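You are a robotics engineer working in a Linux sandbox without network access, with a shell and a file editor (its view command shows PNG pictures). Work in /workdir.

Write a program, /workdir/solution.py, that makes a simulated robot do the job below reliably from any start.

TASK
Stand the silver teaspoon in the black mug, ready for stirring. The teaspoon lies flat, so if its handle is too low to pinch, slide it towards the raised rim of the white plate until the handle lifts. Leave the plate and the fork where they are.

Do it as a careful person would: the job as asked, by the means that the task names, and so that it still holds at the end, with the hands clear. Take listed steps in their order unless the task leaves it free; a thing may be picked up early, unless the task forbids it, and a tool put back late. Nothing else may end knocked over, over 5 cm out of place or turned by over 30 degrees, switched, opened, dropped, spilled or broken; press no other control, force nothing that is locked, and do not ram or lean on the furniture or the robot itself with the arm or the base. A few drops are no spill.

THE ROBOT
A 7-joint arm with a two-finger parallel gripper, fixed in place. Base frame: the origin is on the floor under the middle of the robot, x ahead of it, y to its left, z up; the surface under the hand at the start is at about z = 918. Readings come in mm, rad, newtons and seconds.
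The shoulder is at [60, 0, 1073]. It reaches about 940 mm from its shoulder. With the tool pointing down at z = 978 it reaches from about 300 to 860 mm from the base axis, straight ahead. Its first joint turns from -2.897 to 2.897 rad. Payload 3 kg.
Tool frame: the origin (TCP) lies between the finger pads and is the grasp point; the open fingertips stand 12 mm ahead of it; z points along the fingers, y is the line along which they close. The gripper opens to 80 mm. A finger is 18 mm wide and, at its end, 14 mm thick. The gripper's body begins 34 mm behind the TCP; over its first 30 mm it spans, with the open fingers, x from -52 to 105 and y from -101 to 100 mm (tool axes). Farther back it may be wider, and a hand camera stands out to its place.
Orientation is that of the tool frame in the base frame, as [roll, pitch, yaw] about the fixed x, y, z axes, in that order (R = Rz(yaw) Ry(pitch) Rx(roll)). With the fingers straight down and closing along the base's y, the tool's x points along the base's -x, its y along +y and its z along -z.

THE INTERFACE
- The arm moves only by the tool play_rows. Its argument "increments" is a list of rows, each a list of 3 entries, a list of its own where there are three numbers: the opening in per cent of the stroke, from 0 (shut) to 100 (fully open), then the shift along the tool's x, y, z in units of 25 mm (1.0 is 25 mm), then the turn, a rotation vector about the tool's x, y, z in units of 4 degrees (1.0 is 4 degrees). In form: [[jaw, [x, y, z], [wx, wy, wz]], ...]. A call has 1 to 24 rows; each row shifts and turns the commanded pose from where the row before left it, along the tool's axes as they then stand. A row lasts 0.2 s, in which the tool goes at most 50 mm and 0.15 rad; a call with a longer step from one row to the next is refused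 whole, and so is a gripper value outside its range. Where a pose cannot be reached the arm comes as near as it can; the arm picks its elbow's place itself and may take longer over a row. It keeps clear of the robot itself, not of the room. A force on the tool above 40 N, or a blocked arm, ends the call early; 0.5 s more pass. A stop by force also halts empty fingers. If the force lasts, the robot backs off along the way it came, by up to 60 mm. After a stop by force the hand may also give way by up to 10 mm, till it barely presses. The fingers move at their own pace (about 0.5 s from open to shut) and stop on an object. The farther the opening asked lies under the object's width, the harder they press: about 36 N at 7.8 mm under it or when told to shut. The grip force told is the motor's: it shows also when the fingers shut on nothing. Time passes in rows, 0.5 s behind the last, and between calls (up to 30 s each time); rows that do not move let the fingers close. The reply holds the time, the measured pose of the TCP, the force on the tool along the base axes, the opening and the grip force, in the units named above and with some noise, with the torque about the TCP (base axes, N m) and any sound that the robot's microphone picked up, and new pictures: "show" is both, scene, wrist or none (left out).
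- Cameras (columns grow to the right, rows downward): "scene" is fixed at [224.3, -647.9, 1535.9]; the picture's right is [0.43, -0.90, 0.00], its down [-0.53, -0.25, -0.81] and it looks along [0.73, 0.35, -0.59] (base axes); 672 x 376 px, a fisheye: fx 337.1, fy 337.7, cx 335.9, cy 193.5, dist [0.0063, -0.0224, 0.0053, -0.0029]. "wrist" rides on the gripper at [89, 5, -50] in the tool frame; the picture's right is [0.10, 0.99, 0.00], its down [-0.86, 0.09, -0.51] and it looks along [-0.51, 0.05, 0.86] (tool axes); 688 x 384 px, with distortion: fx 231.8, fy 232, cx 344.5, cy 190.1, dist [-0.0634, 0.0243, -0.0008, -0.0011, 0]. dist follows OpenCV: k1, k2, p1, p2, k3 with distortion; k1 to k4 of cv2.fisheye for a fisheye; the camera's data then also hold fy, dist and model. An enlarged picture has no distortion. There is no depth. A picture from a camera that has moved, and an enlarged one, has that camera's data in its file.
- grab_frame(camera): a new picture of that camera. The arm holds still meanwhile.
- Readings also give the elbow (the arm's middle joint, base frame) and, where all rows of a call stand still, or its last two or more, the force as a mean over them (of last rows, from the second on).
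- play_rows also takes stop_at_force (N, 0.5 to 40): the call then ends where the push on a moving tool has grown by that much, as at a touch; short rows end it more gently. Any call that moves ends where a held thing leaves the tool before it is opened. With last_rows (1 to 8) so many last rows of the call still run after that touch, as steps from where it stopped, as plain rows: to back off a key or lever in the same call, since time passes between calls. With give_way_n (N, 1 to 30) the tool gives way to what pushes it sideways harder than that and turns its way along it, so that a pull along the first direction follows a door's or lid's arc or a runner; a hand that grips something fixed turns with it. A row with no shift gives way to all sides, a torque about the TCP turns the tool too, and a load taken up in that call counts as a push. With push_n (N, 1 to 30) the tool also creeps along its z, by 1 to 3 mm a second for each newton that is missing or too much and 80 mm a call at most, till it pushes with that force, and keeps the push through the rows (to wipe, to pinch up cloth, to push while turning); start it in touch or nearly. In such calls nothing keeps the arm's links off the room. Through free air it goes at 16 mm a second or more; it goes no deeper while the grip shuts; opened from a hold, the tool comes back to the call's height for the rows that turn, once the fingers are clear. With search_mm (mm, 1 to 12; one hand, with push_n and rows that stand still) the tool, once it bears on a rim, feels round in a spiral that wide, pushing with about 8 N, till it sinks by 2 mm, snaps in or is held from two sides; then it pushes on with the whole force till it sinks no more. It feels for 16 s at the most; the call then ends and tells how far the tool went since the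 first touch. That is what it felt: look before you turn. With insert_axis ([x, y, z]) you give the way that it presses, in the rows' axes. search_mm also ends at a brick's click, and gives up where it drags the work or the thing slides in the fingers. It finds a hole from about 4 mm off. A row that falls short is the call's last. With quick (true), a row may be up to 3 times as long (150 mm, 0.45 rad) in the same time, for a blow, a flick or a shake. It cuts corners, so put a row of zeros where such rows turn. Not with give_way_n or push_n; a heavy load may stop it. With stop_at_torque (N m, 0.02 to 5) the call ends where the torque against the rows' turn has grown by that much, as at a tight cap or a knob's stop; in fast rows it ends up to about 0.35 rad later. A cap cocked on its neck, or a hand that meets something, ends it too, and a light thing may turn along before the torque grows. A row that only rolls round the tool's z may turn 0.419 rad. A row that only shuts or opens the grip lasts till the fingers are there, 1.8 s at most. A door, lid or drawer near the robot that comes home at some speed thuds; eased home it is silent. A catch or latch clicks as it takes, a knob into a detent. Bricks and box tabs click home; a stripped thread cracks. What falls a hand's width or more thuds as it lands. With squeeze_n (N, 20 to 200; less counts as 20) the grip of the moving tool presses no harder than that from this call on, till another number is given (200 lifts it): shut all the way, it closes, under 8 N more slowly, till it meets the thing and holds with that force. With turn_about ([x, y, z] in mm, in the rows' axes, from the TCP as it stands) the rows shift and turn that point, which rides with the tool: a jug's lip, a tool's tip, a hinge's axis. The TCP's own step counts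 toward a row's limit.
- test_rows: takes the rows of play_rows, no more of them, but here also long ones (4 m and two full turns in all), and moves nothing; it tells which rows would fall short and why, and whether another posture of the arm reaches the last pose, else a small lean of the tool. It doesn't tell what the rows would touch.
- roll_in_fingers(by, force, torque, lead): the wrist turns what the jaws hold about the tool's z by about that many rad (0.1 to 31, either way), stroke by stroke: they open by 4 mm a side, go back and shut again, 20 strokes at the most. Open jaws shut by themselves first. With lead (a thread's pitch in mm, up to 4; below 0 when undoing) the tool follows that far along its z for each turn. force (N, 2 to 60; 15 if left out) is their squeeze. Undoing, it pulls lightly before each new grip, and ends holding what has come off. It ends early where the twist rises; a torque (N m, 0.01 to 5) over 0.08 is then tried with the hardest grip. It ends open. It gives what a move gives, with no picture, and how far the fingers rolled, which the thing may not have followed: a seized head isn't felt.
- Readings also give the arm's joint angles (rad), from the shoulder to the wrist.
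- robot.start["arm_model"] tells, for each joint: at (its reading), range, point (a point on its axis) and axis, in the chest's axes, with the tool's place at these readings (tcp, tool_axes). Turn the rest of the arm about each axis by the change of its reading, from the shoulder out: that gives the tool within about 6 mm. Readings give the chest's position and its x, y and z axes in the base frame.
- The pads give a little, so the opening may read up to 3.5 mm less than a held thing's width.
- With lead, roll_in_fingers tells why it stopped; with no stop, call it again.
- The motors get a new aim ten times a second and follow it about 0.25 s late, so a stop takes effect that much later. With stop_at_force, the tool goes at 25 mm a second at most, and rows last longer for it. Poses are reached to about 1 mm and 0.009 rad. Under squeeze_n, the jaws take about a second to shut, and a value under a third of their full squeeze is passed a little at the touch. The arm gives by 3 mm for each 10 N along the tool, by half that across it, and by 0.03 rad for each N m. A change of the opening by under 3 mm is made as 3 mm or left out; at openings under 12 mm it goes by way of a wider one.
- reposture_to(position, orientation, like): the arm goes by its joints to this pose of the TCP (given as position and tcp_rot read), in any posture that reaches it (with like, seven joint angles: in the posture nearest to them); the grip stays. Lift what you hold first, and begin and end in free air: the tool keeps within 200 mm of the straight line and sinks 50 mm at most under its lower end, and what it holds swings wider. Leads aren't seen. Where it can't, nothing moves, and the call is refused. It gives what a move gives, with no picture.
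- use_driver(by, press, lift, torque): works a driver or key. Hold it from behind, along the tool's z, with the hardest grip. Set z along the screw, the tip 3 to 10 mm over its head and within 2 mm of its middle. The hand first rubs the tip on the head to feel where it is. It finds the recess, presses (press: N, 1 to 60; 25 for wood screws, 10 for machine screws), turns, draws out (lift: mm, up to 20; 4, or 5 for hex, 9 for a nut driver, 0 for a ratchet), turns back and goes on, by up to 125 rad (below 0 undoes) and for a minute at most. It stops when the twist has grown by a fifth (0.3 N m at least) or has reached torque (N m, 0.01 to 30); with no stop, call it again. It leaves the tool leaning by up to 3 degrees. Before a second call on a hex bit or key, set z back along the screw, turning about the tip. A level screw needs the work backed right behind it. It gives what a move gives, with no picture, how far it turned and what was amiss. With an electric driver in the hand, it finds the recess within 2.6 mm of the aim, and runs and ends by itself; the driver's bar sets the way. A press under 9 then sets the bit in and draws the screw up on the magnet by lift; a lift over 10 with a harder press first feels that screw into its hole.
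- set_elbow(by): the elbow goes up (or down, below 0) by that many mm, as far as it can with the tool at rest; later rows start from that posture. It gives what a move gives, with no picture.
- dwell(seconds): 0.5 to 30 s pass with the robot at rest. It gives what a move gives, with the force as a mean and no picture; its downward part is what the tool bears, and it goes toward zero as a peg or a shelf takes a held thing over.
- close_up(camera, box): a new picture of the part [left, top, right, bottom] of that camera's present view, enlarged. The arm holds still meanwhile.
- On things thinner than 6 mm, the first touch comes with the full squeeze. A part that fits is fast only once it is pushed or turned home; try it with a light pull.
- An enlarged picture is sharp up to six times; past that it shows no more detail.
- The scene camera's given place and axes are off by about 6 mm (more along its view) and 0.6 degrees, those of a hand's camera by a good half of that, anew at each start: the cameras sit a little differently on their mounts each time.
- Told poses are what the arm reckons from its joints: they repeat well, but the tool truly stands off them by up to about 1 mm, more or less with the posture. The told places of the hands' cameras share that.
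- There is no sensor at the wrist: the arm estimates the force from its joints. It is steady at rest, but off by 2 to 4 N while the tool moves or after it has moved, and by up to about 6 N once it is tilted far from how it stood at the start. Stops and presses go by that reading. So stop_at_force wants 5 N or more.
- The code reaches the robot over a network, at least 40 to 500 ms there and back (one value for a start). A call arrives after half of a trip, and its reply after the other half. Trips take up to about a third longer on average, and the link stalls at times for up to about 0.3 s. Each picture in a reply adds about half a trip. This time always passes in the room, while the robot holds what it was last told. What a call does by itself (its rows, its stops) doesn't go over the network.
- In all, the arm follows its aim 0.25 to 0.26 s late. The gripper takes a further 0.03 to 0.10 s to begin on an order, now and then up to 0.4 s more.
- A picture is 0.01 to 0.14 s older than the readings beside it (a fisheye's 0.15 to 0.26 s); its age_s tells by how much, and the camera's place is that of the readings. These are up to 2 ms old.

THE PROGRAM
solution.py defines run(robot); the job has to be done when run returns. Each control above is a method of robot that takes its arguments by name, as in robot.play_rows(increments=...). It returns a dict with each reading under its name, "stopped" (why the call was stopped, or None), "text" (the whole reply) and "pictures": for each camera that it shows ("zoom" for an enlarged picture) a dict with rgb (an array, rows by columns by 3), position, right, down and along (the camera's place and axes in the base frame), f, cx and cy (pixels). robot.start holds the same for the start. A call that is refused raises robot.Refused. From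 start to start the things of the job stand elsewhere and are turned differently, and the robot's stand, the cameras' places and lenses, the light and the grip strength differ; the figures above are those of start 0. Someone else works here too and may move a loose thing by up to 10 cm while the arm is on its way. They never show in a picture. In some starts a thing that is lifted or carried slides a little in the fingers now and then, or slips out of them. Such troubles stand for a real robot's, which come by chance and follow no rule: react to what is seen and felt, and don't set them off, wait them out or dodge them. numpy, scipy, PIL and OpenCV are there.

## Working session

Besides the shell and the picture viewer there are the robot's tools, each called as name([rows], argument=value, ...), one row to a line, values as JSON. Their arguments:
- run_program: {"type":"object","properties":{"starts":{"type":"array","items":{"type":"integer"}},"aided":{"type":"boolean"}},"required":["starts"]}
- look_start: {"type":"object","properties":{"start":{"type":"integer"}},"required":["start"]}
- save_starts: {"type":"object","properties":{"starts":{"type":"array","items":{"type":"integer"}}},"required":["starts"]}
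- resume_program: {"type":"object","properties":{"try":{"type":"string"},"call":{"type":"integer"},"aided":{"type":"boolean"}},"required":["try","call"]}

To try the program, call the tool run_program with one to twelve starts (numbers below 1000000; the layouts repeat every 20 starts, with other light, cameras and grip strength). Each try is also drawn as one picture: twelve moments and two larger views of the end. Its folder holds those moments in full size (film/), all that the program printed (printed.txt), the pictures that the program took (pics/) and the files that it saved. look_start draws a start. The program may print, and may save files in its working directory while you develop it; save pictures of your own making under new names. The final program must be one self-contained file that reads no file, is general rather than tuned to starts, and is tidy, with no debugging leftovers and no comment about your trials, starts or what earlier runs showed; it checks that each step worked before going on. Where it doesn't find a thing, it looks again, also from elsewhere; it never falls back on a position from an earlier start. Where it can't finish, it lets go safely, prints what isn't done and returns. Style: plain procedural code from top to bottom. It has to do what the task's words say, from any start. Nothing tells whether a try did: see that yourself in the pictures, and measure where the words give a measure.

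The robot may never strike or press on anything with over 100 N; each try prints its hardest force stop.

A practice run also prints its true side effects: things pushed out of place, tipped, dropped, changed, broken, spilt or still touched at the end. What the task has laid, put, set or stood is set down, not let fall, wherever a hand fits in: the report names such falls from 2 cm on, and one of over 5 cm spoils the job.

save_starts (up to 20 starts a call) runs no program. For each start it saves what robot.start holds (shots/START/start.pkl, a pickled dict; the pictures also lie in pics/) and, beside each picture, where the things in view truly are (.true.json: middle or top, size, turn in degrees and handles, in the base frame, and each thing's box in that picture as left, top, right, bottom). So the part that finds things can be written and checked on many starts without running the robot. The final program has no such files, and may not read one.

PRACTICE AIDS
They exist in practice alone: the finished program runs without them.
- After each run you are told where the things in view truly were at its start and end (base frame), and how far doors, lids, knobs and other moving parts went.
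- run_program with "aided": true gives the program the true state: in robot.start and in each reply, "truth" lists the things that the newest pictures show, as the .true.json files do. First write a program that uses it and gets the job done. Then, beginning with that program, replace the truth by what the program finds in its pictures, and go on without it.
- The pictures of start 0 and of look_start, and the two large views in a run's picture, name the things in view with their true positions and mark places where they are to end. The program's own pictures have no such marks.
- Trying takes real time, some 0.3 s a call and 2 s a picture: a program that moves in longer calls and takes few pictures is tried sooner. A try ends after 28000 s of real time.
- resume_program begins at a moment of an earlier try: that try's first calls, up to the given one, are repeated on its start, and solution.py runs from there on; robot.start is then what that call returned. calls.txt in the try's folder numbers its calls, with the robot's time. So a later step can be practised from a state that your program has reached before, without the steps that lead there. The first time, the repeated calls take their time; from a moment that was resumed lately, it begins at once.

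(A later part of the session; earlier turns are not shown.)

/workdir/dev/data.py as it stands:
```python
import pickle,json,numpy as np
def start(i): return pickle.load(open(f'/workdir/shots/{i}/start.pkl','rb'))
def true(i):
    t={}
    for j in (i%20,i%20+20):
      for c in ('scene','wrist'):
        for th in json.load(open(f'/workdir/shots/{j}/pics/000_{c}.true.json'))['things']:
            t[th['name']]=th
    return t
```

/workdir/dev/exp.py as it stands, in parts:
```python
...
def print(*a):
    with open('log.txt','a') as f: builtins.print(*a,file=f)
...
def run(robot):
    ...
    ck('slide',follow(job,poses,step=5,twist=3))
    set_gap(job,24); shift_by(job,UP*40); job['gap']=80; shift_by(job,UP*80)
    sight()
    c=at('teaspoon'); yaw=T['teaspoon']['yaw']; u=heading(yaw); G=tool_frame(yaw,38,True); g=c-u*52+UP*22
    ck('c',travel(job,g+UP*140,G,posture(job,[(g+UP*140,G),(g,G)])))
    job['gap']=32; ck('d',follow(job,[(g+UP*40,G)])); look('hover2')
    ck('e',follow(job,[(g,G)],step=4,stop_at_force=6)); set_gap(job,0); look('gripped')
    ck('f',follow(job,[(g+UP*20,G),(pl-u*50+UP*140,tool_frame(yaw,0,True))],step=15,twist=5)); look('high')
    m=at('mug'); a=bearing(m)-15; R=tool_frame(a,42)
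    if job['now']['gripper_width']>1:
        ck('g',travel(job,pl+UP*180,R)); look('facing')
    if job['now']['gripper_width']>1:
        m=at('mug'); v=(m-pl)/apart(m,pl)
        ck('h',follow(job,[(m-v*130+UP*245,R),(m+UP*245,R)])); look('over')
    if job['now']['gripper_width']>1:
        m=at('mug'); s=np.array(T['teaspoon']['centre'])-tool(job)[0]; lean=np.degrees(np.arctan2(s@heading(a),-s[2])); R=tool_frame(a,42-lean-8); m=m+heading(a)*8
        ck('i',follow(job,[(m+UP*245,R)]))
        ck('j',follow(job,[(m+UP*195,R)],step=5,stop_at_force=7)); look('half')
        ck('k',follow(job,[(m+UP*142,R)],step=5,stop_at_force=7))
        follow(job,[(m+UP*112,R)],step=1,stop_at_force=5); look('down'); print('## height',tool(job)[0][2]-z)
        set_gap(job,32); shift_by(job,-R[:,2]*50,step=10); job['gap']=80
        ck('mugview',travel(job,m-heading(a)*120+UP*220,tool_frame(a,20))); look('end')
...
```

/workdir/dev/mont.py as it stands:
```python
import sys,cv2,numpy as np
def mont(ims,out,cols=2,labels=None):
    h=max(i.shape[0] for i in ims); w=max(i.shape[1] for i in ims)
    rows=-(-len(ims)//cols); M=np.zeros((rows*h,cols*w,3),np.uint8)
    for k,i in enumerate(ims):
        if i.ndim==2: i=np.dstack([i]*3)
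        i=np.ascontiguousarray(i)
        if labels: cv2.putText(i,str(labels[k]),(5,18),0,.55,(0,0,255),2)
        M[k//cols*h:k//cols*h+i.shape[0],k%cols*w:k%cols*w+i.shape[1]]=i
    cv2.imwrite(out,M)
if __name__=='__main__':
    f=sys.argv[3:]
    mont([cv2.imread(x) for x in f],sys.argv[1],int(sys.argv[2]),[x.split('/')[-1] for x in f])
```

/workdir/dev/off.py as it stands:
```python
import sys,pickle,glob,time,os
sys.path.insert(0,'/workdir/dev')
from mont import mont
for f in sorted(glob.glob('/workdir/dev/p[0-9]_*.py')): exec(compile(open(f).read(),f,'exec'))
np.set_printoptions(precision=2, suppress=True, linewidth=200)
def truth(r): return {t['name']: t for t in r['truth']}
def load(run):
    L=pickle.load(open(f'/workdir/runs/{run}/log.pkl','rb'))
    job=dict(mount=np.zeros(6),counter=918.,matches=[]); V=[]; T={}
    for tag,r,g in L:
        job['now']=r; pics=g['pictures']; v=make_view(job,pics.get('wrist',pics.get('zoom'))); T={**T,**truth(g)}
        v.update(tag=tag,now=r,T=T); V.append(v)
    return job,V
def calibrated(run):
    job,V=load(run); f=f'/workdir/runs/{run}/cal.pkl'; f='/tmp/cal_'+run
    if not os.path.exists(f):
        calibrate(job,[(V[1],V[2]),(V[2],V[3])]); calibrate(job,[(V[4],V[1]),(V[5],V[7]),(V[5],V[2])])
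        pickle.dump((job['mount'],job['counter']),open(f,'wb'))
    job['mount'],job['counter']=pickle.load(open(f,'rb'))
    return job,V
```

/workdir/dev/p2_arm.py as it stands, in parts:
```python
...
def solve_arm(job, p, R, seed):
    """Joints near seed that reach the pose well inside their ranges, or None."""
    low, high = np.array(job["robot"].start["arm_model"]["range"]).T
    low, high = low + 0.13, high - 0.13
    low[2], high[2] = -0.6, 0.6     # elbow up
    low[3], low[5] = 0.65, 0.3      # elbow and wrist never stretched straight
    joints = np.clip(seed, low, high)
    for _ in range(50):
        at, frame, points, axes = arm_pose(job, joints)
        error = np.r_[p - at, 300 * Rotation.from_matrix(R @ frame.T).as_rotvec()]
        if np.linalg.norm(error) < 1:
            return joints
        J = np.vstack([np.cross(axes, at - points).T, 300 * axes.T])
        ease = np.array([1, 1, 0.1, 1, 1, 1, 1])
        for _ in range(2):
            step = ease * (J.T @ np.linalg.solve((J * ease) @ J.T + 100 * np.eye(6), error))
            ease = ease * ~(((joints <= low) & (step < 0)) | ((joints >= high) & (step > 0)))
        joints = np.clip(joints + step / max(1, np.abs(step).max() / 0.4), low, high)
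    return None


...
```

View /workdir/pics/sv.png

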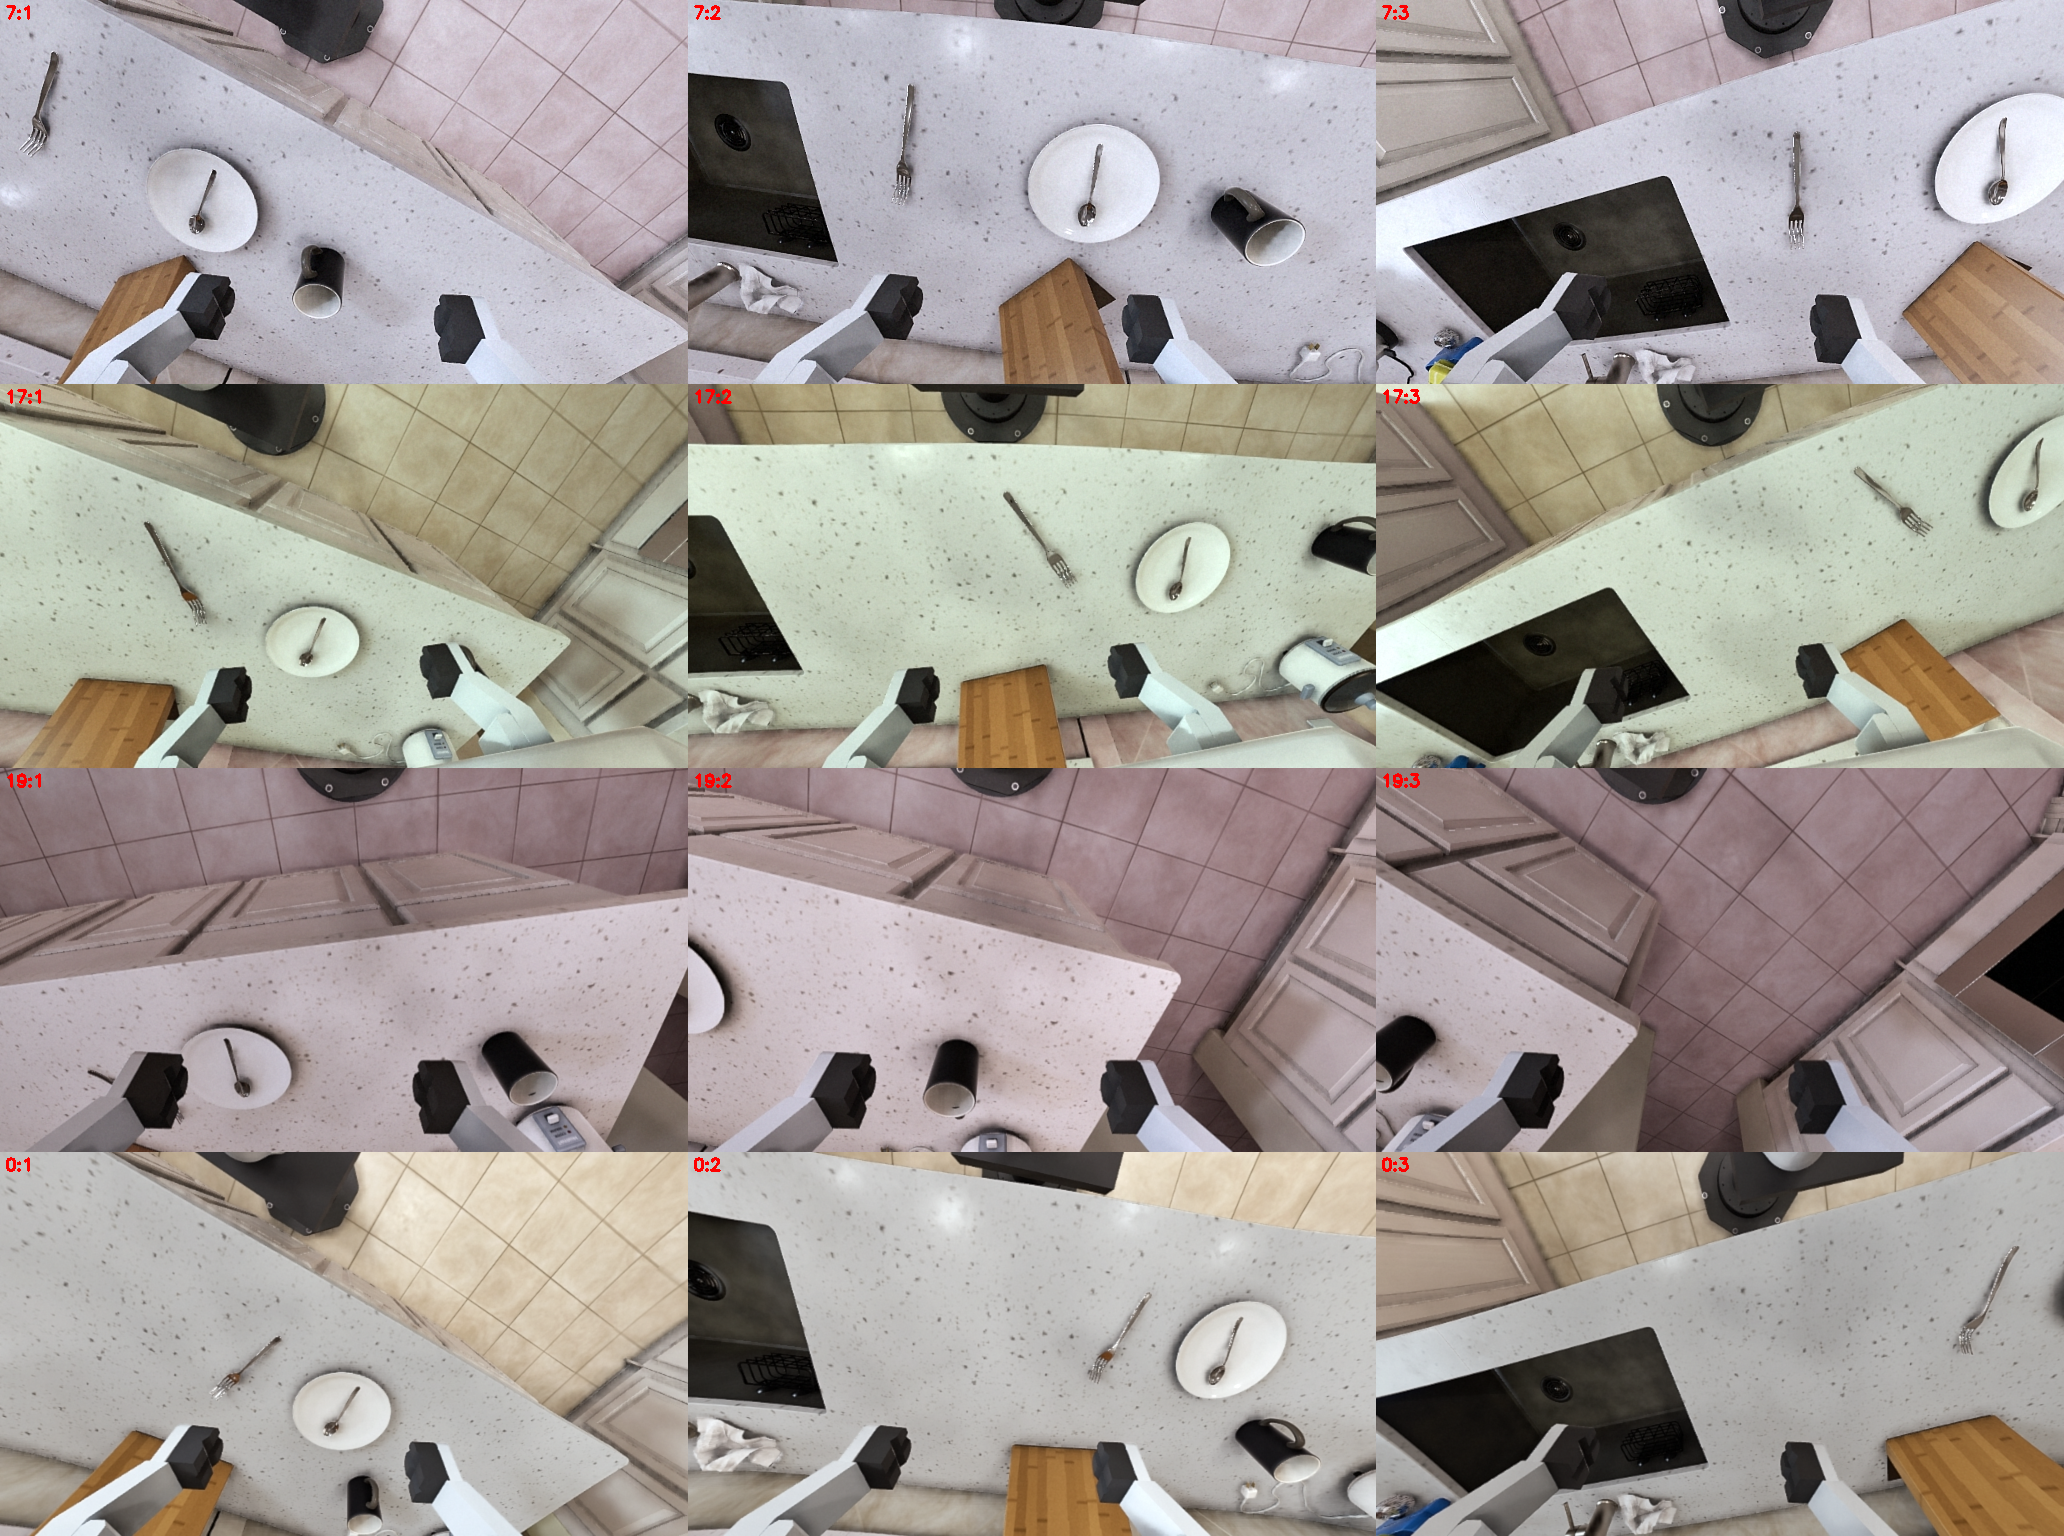

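View /workdir/pics/sv2.png

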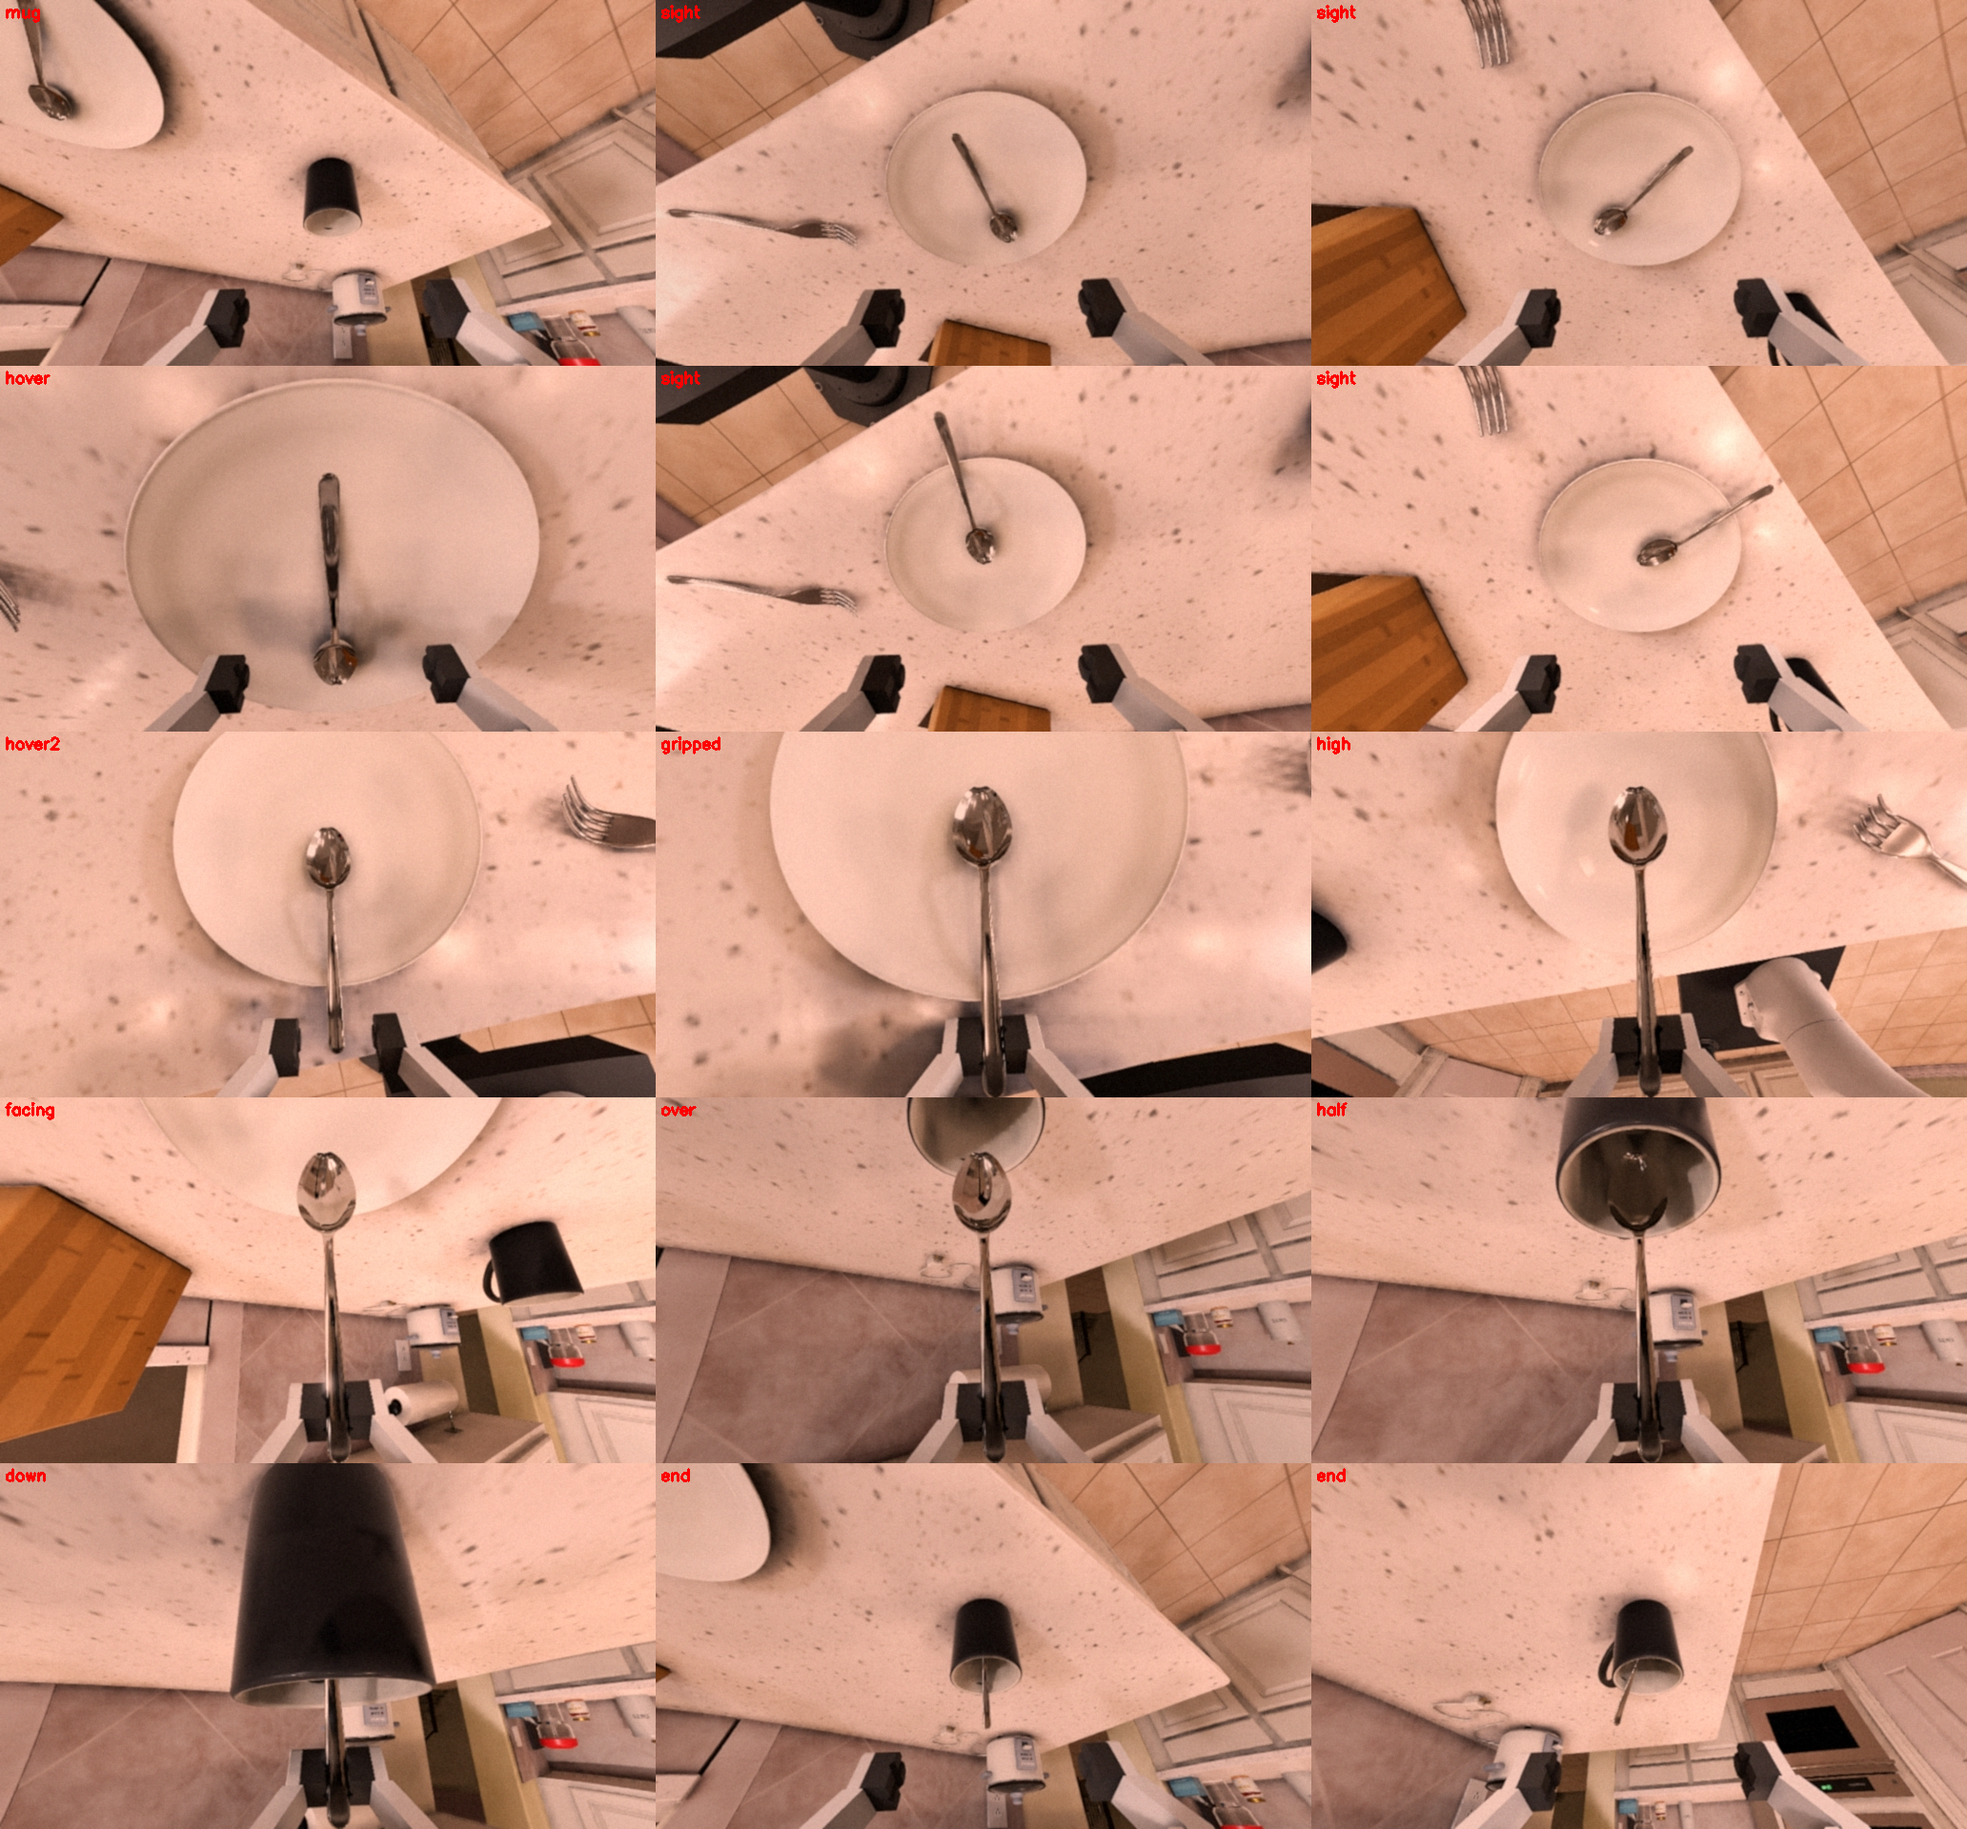

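```bash
cd /workdir; cat > dev/t.py <<'E'
from off import *
import data
s=data.start(0)
for k,v in s['arm_model'].items(): print(k,np.array(v) if not isinstance(v,str) else v)
for i in range(40):
    p=data.start(i)['pictures']['wrist']; s=data.start(i); R=Rotation.from_euler('xyz',s['tcp_rot']).as_matrix(); a=R.T@p['along']
    print(i,round(p['f']),round(np.degrees(np.arctan2(-a[0],a[2]))),'top edge',round(np.degrees(np.arctan2(-a[0],a[2])-np.arctan(p['cy']/p['f']))),(R.T@(np.array(p['position'])-s['position'])).round(), s['position'])
E
python dev/t.py
```

```text
at [ 0.24 -0.66  0.09  2.2   0.05  1.59  0.31]
range [[-2.86  2.86]
 [-1.73  1.73]
 [-2.86  2.86]
 [ 0.1   3.04]
 [-2.86  2.86]
 [-0.58  3.12]
 [-3.65  2.08]]
point [[  60.     0.     0. ]
 [  60.     0.     0. ]
 [-127.2  -45.5  250.5]
 [ -65.7  -22.8  300.6]
 [ 296.5   99.   391.4]
 [ 296.5   99.   391.4]
 [ 380.3  125.9  284.4]]
axis [[ 0.    0.    1.  ]
 [-0.24  0.97  0.  ]
 [-0.59 -0.14  0.79]
 [-0.31  0.95 -0.06]
 [ 0.95  0.31  0.02]
 [-0.31  0.95 -0.  ]
 [ 0.   -0.   -1.  ]]
slides [False False False False False False False]
tcp [380.3 125.8 184.4]
tool_axes [[-1. -0. -0.]
 [-0.  1. -0.]
 [ 0. -0. -1.]]
0 232 30 top edge -9 [ 87.   5. -50.] [380.3, 125.9, 1257.6]
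1 287 34 top edge 1 [ 89.  -4. -50.] [97.9, 434.0, 1309.4]
2 288 35 top edge 2 [ 85.   3. -48.] [449.5, 182.8, 1310.0]
3 249 38 top edge 0 [ 86.  -2. -50.] [127.8, 462.8, 1326.0]
4 277 34 top edge 1 [ 85.  -2. -50.] [375.8, 268.0, 1298.2]
5 302 34 top edge 0 [ 86.   4. -51.] [492.1, 22.1, 1245.4]
6 239 36 top edge -4 [ 91.  -3. -54.] [375.4, 84.0, 1259.7]
7 262 34 top edge -3 [ 88.   6. -48.] [189.2, 498.3, 1291.0]
8 246 32 top edge -8 [ 87.  -2. -49.] [328.4, 257.9, 1267.8]
9 262 30 top edge -7 [ 89.  -5. -52.] [304.4, 383.5, 1266.4]
10 259 32 top edge -4 [ 92.  -0. -52.] [388.7, -222.7, 1248.4]
11 279 34 top edge -1 [ 89.   1. -49.] [93.5, 452.9, 1320.7]
12 253 33 top edge -5 [ 85.   6. -49.] [471.0, 287.6, 1275.3]
13 296 37 top edge 4 [ 87.   2. -50.] [-14.3, 484.8, 1225.9]
14 270 39 top edge 4 [ 90.  -2. -49.] [230.5, 409.2, 1263.8]
15 287 31 top edge -3 [ 88.  -5. -48.] [443.3, -72.0, 1260.4]
16 300 33 top edge 1 [ 86.   1. -54.] [451.2, -141.8, 1324.0]
17 240 35 top edge -4 [ 93.  -0. -52.] [254.2, 478.0, 1290.2]
18 250 31 top edge -6 [ 89.   2. -51.] [407.4, 263.7, 1310.4]
19 295 33 top edge 1 [ 87.   1. -53.] [225.0, -391.5, 1305.8]
20 226 35 top edge -5 [ 90.   2. -49.] [109.5, 472.2, 1232.3]
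21 266 33 top edge -3 [ 85.  -1. -53.] [379.3, -2.8, 1255.8]
22 286 33 top edge -1 [ 92.  -5. -50.] [419.6, 205.6, 1219.8]
23 260 30 top edge -6 [ 87.   1. -51.] [281.5, 279.6, 1312.8]
24 277 31 top edge -4 [ 87.  -5. -51.] [540.9, 63.1, 1311.5]
25 280 29 top edge -5 [ 85.  -2. -48.] [396.1, 280.4, 1244.1]
26 272 30 top edge -5 [ 87.   6. -53.] [222.9, 319.6, 1289.2]
27 282 32 top edge -4 [ 92.  -5. -50.] [401.8, 33.8, 1240.5]
28 236 30 top edge -9 [ 86.  -1. -48.] [453.0, 174.5, 1298.1]
29 252 29 top edge -8 [ 90.  -4. -53.] [283.4, 336.9, 1265.6]
30 239 37 top edge -1 [ 83.   3. -52.] [446.8, -218.8, 1288.6]
31 274 36 top edge 1 [ 85.  -6. -51.] [240.0, 410.5, 1254.0]
32 328 30 top edge 0 [ 87.  -3. -51.] [183.3, 400.1, 1281.4]
33 253 30 top edge -7 [ 88.  -5. -49.] [419.3, 244.3, 1287.3]
34 279 33 top edge -2 [ 85.  -5. -53.] [132.1, 437.9, 1285.0]
35 244 35 top edge -3 [ 87.   3. -54.] [385.2, 22.2, 1246.0]
36 261 38 top edge 1 [ 81.  -2. -48.] [362.6, 188.1, 1296.1]
37 291 32 top edge -1 [ 86.   2. -51.] [186.0, 337.2, 1295.0]
38 284 37 top edge 3 [ 93.   1. -52.] [179.0, 481.4, 1304.3]
39 291 36 top edge 2 [ 88.  -4. -49.] [493.0, 114.2, 1307.8]
```

```bash
cd /workdir; sed -i 's/    low\[3\], low\[5\] = 0.65, 0.3      # elbow and wrist never stretched straight/    low[3] = 0.65                   # elbow never stretched straight/' dev/p2_arm.py; sed -i "s/m=at('mug'); a=bearing(m)-15; R=tool_frame(a,42)/m=at('mug'); a=bearing(m)-30; R=tool_frame(a,42)/; s/ck('h',follow(job,\[(m-v\*130+UP\*245,R),(m+UP\*245,R)\])); look('over')/ck('h',follow(job,[(m-v*130+UP*245,R),(m-heading(a)*65+UP*245,R)])); look('short'); follow(job,[(m+UP*245,R)]); look('over')/" dev/exp.py; cat dev/p1_head.py dev/p2_arm.py dev/exp.py > solution.py; grep -n "short\|low\[3\]" solution.py
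```

```text
72:    low[3] = 0.65                   # elbow never stretched straight
203:        ck('h',follow(job,[(m-v*130+UP*245,R),(m-heading(a)*65+UP*245,R)])); look('short'); follow(job,[(m+UP*245,R)]); look('over')
```

run_program(starts=[21,22,23,24,25,26,30,31,32,36,38,14], aided=true)

```text
start 21: the program ran to its end; ended at 94 s after 58 calls; force stops 0; side effects: none; picture: runs/012_start21/film.png
truly, at the start (base frame, mm): teaspoon middle [501.0, 179.0, 924.0], turned 7.0 degrees; mug middle [599.0, 647.0, 958.0], turned 79.0 degrees; side plate middle [501.0, 179.0, 921.0], turned 7.0 degrees; fork middle [488.0, -113.0, 922.0], turned 38.0 degrees
truly, at the end (base frame, mm): teaspoon middle [617.0, 637.0, 982.0], turned -161.0 degrees; mug middle [599.0, 647.0, 958.0], turned 79.0 degrees; side plate middle [501.0, 179.0, 921.0], turned 7.0 degrees; second corner drawer middle [459.0, 510.0, 764.0], slid to 0.0 (shut 0.0, open 380.0); bamboo stand middle [767.0, 197.0, 1019.0], turned -8.0 degrees; rice cooker plug middle [778.0, 794.0, 922.0], turned 114.0 degrees
truly, parts that move: second corner drawer slides from 0 (shut) to 380 (open) mm: 0 at the start, 0 to 0 on the way, 0 at the end; first corner drawer slides from 0 (shut) to 380 (open) mm: 0 at the start, 0 to 0 on the way, 0 at the end; rice cooker lever turns from 0 (shut) to 12 (open) degrees: 0 at the start, 0 to 0 on the way, 0 at the end

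start 22: the program ran to its end; ended at 70 s after 49 calls; force stops 0; side effects: none; picture: runs/012_start22/film.png
truly, at the start (base frame, mm): teaspoon middle [421.0, 202.0, 924.0], turned -1.0 degrees; mug middle [543.0, 504.0, 958.0], turned 120.0 degrees; side plate middle [421.0, 202.0, 921.0], turned -1.0 degrees; fork middle [419.0, -21.0, 923.0], turned 38.0 degrees
truly, at the end (base frame, mm): teaspoon middle [353.0, 229.0, 931.0], turned -21.0 degrees; mug middle [543.0, 504.0, 958.0], turned 120.0 degrees; side plate middle [421.0, 202.0, 921.0], turned -1.0 degrees; fork middle [419.0, -21.0, 923.0], turned 38.0 degrees
truly, parts that move: second corner drawer slides from 0 (shut) to 380 (open) mm: 0 at the start, 0 to 0 on the way, 0 at the end; first corner drawer slides from 0 (shut) to 380 (open) mm: 0 at the start, 0 to 0 on the way, 0 at the end

start 23: the program ran to its end; ended at 103 s after 62 calls; force stops 0; side effects: none; picture: runs/012_start23/film.png
truly, at the start (base frame, mm): teaspoon middle [451.0, 505.0, 930.0], turned 5.0 degrees; mug middle [360.0, 705.0, 965.0], turned -74.0 degrees; side plate middle [451.0, 505.0, 927.0], turned 5.0 degrees; fork middle [451.0, 242.0, 928.0], turned -38.0 degrees
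truly, at the end (base frame, mm): teaspoon middle [367.0, 730.0, 984.0], turned -161.0 degrees; mug middle [360.0, 705.0, 965.0], turned -74.0 degrees; side plate middle [451.0, 505.0, 927.0], turned 5.0 degrees; second corner drawer middle [447.0, 513.0, 770.0], slid to 0.0 (shut 0.0, open 380.0)
truly, parts that move: second corner drawer slides from 0 (shut) to 380 (open) mm: 0 at the start, 0 to 0 on the way, 0 at the end; rice cooker lever turns from 0 (shut) to 12 (open) degrees: 0 at the start, 0 to 0 on the way, 0 at the end; third corner drawer slides from 0 (shut) to 380 (open) mm: 0 at the start, 0 to 0 on the way, 0 at the end

start 24: the program ran to its end; ended at 98 s after 59 calls; force stops 1, the hardest at 40 N; side effects: none; picture: runs/012_start24/film.png
truly, at the start (base frame, mm): teaspoon middle [441.0, 211.0, 937.0], turned 4.0 degrees; mug middle [366.0, 686.0, 971.0], turned -17.0 degrees; side plate middle [441.0, 211.0, 934.0], turned 4.0 degrees; bamboo stand middle [717.0, 75.0, 1044.0], turned 30.0 degrees; fork middle [473.0, 24.0, 935.0], turned -9.0 degrees
truly, at the end (base frame, mm): teaspoon middle [367.0, 704.0, 995.0], turned -144.0 degrees; mug middle [366.0, 686.0, 971.0], turned -17.0 degrees; side plate middle [441.0, 211.0, 934.0], turned 4.0 degrees
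truly, parts that move: rice cooker lever turns from 0 (shut) to 12 (open) degrees: 0 at the start, 0 to 0 on the way, 0 at the end

start 25: the program ran to its end; ended at 74 s after 49 calls; force stops 0; side effects: none; picture: runs/012_start25/film.png
truly, at the start (base frame, mm): teaspoon middle [510.0, 143.0, 919.0], turned -6.0 degrees; mug middle [465.0, 492.0, 953.0], turned 147.0 degrees; side plate middle [510.0, 143.0, 916.0], turned -6.0 degrees
truly, at the end (base frame, mm): teaspoon middle [448.0, 162.0, 925.0], turned -14.0 degrees; mug middle [465.0, 492.0, 953.0], turned 147.0 degrees; side plate middle [510.0, 143.0, 916.0], turned -6.0 degrees; fork middle [428.0, -129.0, 917.0], turned 48.0 degrees; first corner drawer middle [483.0, -75.0, 759.0], slid to 0.0 (shut 0.0, open 380.0); bamboo stand middle [761.0, -49.0, 1022.0], turned 33.0 degrees; second corner drawer middle [530.0, 352.0, 759.0], slid to 0.0 (shut 0.0, open 380.0)
truly, parts that move: second corner drawer slides from 0 (shut) to 380 (open) mm: 0 at the start, 0 to 0 on the way, 0 at the end; first corner drawer slides from 0 (shut) to 380 (open) mm: 0 at the start, 0 to 0 on the way, 0 at the end

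start 26: the program ran to its end; ended at 90 s after 60 calls; force stops 0; side effects: none; picture: runs/012_start26/film.png
truly, at the start (base frame, mm): teaspoon middle [464.0, 244.0, 934.0], turned 6.0 degrees; mug middle [274.0, 625.0, 969.0], turned 30.0 degrees; side plate middle [464.0, 244.0, 931.0], turned 6.0 degrees
truly, at the end (base frame, mm): teaspoon middle [277.0, 628.0, 992.0], turned -150.0 degrees; mug middle [274.0, 625.0, 969.0], turned 30.0 degrees; side plate middle [464.0, 244.0, 931.0], turned 6.0 degrees; second corner drawer middle [431.0, 526.0, 774.0], slid to 0.0 (shut 0.0, open 380.0)
truly, parts that move: first corner drawer slides from 0 (shut) to 380 (open) mm: 0 at the start, 0 to 0 on the way, 0 at the end; second corner drawer slides from 0 (shut) to 380 (open) mm: 0 at the start, 0 to 0 on the way, 0 at the end; third corner drawer slides from 0 (shut) to 380 (open) mm: 0 at the start, 0 to 0 on the way, 0 at the end

start 30: the program ran to its end; ended at 102 s after 60 calls; force stops 0; side effects: none; picture: runs/012_start30/film.png
truly, at the start (base frame, mm): teaspoon middle [642.0, -402.0, 934.0], turned -5.0 degrees; mug middle [708.0, 73.0, 968.0], turned 113.0 degrees; side plate middle [642.0, -402.0, 930.0], turned -5.0 degrees
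truly, at the end (base frame, mm): teaspoon middle [735.0, 46.0, 992.0], turned 152.0 degrees; mug middle [708.0, 73.0, 968.0], turned 113.0 degrees; side plate middle [642.0, -402.0, 930.0], turned -5.0 degrees; rice cooker lever middle [879.0, 46.0, 970.0], turned to 0.0 degrees (shut 0.0, open 12.0); third corner drawer middle [676.0, 23.0, 774.0], slid to 0.0 (shut 0.0, open 380.0); rice cooker lid middle [971.0, 68.0, 1066.0], turned -5.0 degrees; rice cooker pot middle [971.0, 68.0, 1000.0], turned -5.0 degrees; rice cooker middle [967.0, 67.0, 981.0], turned -77.0 degrees
truly, parts that move: rice cooker lever turns from 0 (shut) to 12 (open) degrees: 0 at the start, 0 to 0 on the way, 0 at the end; third corner drawer slides from 0 (shut) to 380 (open) mm: 0 at the start, 0 to 0 on the way, 0 at the end; second corner drawer slides from 0 (shut) to 380 (open) mm: 0 at the start, 0 to 0 on the way, 0 at the end

start 31: the program ran to its end; ended at 70 s after 47 calls; force stops 0; side effects: none; picture: runs/012_start31/film.png
truly, at the start (base frame, mm): teaspoon middle [505.0, 108.0, 929.0], turned 1.0 degrees; mug middle [420.0, 527.0, 963.0], turned -4.0 degrees; side plate middle [505.0, 108.0, 925.0], turned 1.0 degrees
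truly, at the end (base frame, mm): teaspoon middle [436.0, 109.0, 935.0], turned 0.0 degrees; mug middle [420.0, 527.0, 963.0], turned -4.0 degrees; side plate middle [505.0, 108.0, 925.0], turned 1.0 degrees; fork middle [485.0, -201.0, 925.0], turned -42.0 degrees; bamboo stand middle [835.0, 76.0, 1021.0], turned -47.0 degrees
truly, parts that move: second corner drawer slides from 0 (shut) to 380 (open) mm: 0 at the start, 0 to 0 on the way, 0 at the end

start 32: the program ran to its end; ended at 87 s after 60 calls; force stops 0; side effects: none; picture: runs/012_start32/film.png
truly, at the start (base frame, mm): teaspoon middle [555.0, 194.0, 925.0], turned -5.0 degrees; mug middle [520.0, 446.0, 959.0], turned -18.0 degrees; side plate middle [555.0, 194.0, 921.0], turned -5.0 degrees
truly, at the end (base frame, mm): teaspoon middle [524.0, 456.0, 982.0], turned -169.0 degrees; mug middle [520.0, 446.0, 959.0], turned -18.0 degrees; side plate middle [555.0, 194.0, 921.0], turned -5.0 degrees
truly, parts that move: second corner drawer slides from 0 (shut) to 380 (open) mm: 0 at the start, 0 to 0 on the way, 0 at the end

start 36: the program ran to its end; ended at 66 s after 47 calls; force stops 0; side effects: none; picture: runs/012_start36/film.png
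truly, at the start (base frame, mm): teaspoon middle [495.0, 42.0, 922.0], turned -6.0 degrees; mug middle [518.0, 482.0, 956.0], turned -3.0 degrees; side plate middle [495.0, 42.0, 919.0], turned -6.0 degrees
truly, at the end (base frame, mm): teaspoon middle [429.0, 49.0, 928.0], turned -6.0 degrees; mug middle [518.0, 482.0, 956.0], turned -3.0 degrees; side plate middle [495.0, 42.0, 919.0], turned -6.0 degrees; fork middle [504.0, -166.0, 920.0], turned 51.0 degrees; bamboo stand middle [764.0, -68.0, 1023.0], turned -29.0 degrees
truly, parts that move: second corner drawer slides from 0 (shut) to 380 (open) mm: 0 at the start, 0 to 0 on the way, 0 at the end

start 38: the program ran to its end; ended at 100 s after 60 calls; force stops 0; side effects: none; picture: runs/012_start38/film.png
truly, at the start (base frame, mm): teaspoon middle [622.0, 196.0, 922.0], turned -6.0 degrees; mug middle [714.0, 441.0, 957.0], turned 178.0 degrees; side plate middle [622.0, 196.0, 919.0], turned -6.0 degrees
truly, at the end (base frame, mm): teaspoon middle [754.0, 440.0, 980.0], turned -177.0 degrees; mug middle [714.0, 441.0, 957.0], turned 178.0 degrees; side plate middle [622.0, 196.0, 919.0], turned -6.0 degrees; bamboo stand middle [794.0, 58.0, 1020.0], turned -53.0 degrees; rice cooker plug middle [907.0, 531.0, 920.0], turned 117.0 degrees
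truly, parts that move: rice cooker lever turns from 0 (shut) to 12 (open) degrees: 0 at the start, 0 to 0 on the way, 0 at the end

start 14: the program ran to its end; ended at 90 s after 60 calls; force stops 0; side effects: none; picture: runs/012_start14/film.png
truly, at the start (base frame, mm): teaspoon middle [522.0, 177.0, 930.0], turned -4.0 degrees; mug middle [516.0, 488.0, 964.0], turned 126.0 degrees; side plate middle [522.0, 177.0, 927.0], turned -4.0 degrees
truly, at the end (base frame, mm): teaspoon middle [547.0, 479.0, 988.0], turned -162.0 degrees; mug middle [516.0, 488.0, 964.0], turned 126.0 degrees; side plate middle [522.0, 177.0, 927.0], turned -4.0 degrees; bamboo stand middle [763.0, 56.0, 1023.0], turned 34.0 degrees
truly, parts that move: rice cooker lever turns from 0 (shut) to 12 (open) degrees: 0 at the start, 0 to 0 on the way, 0 at the end
```

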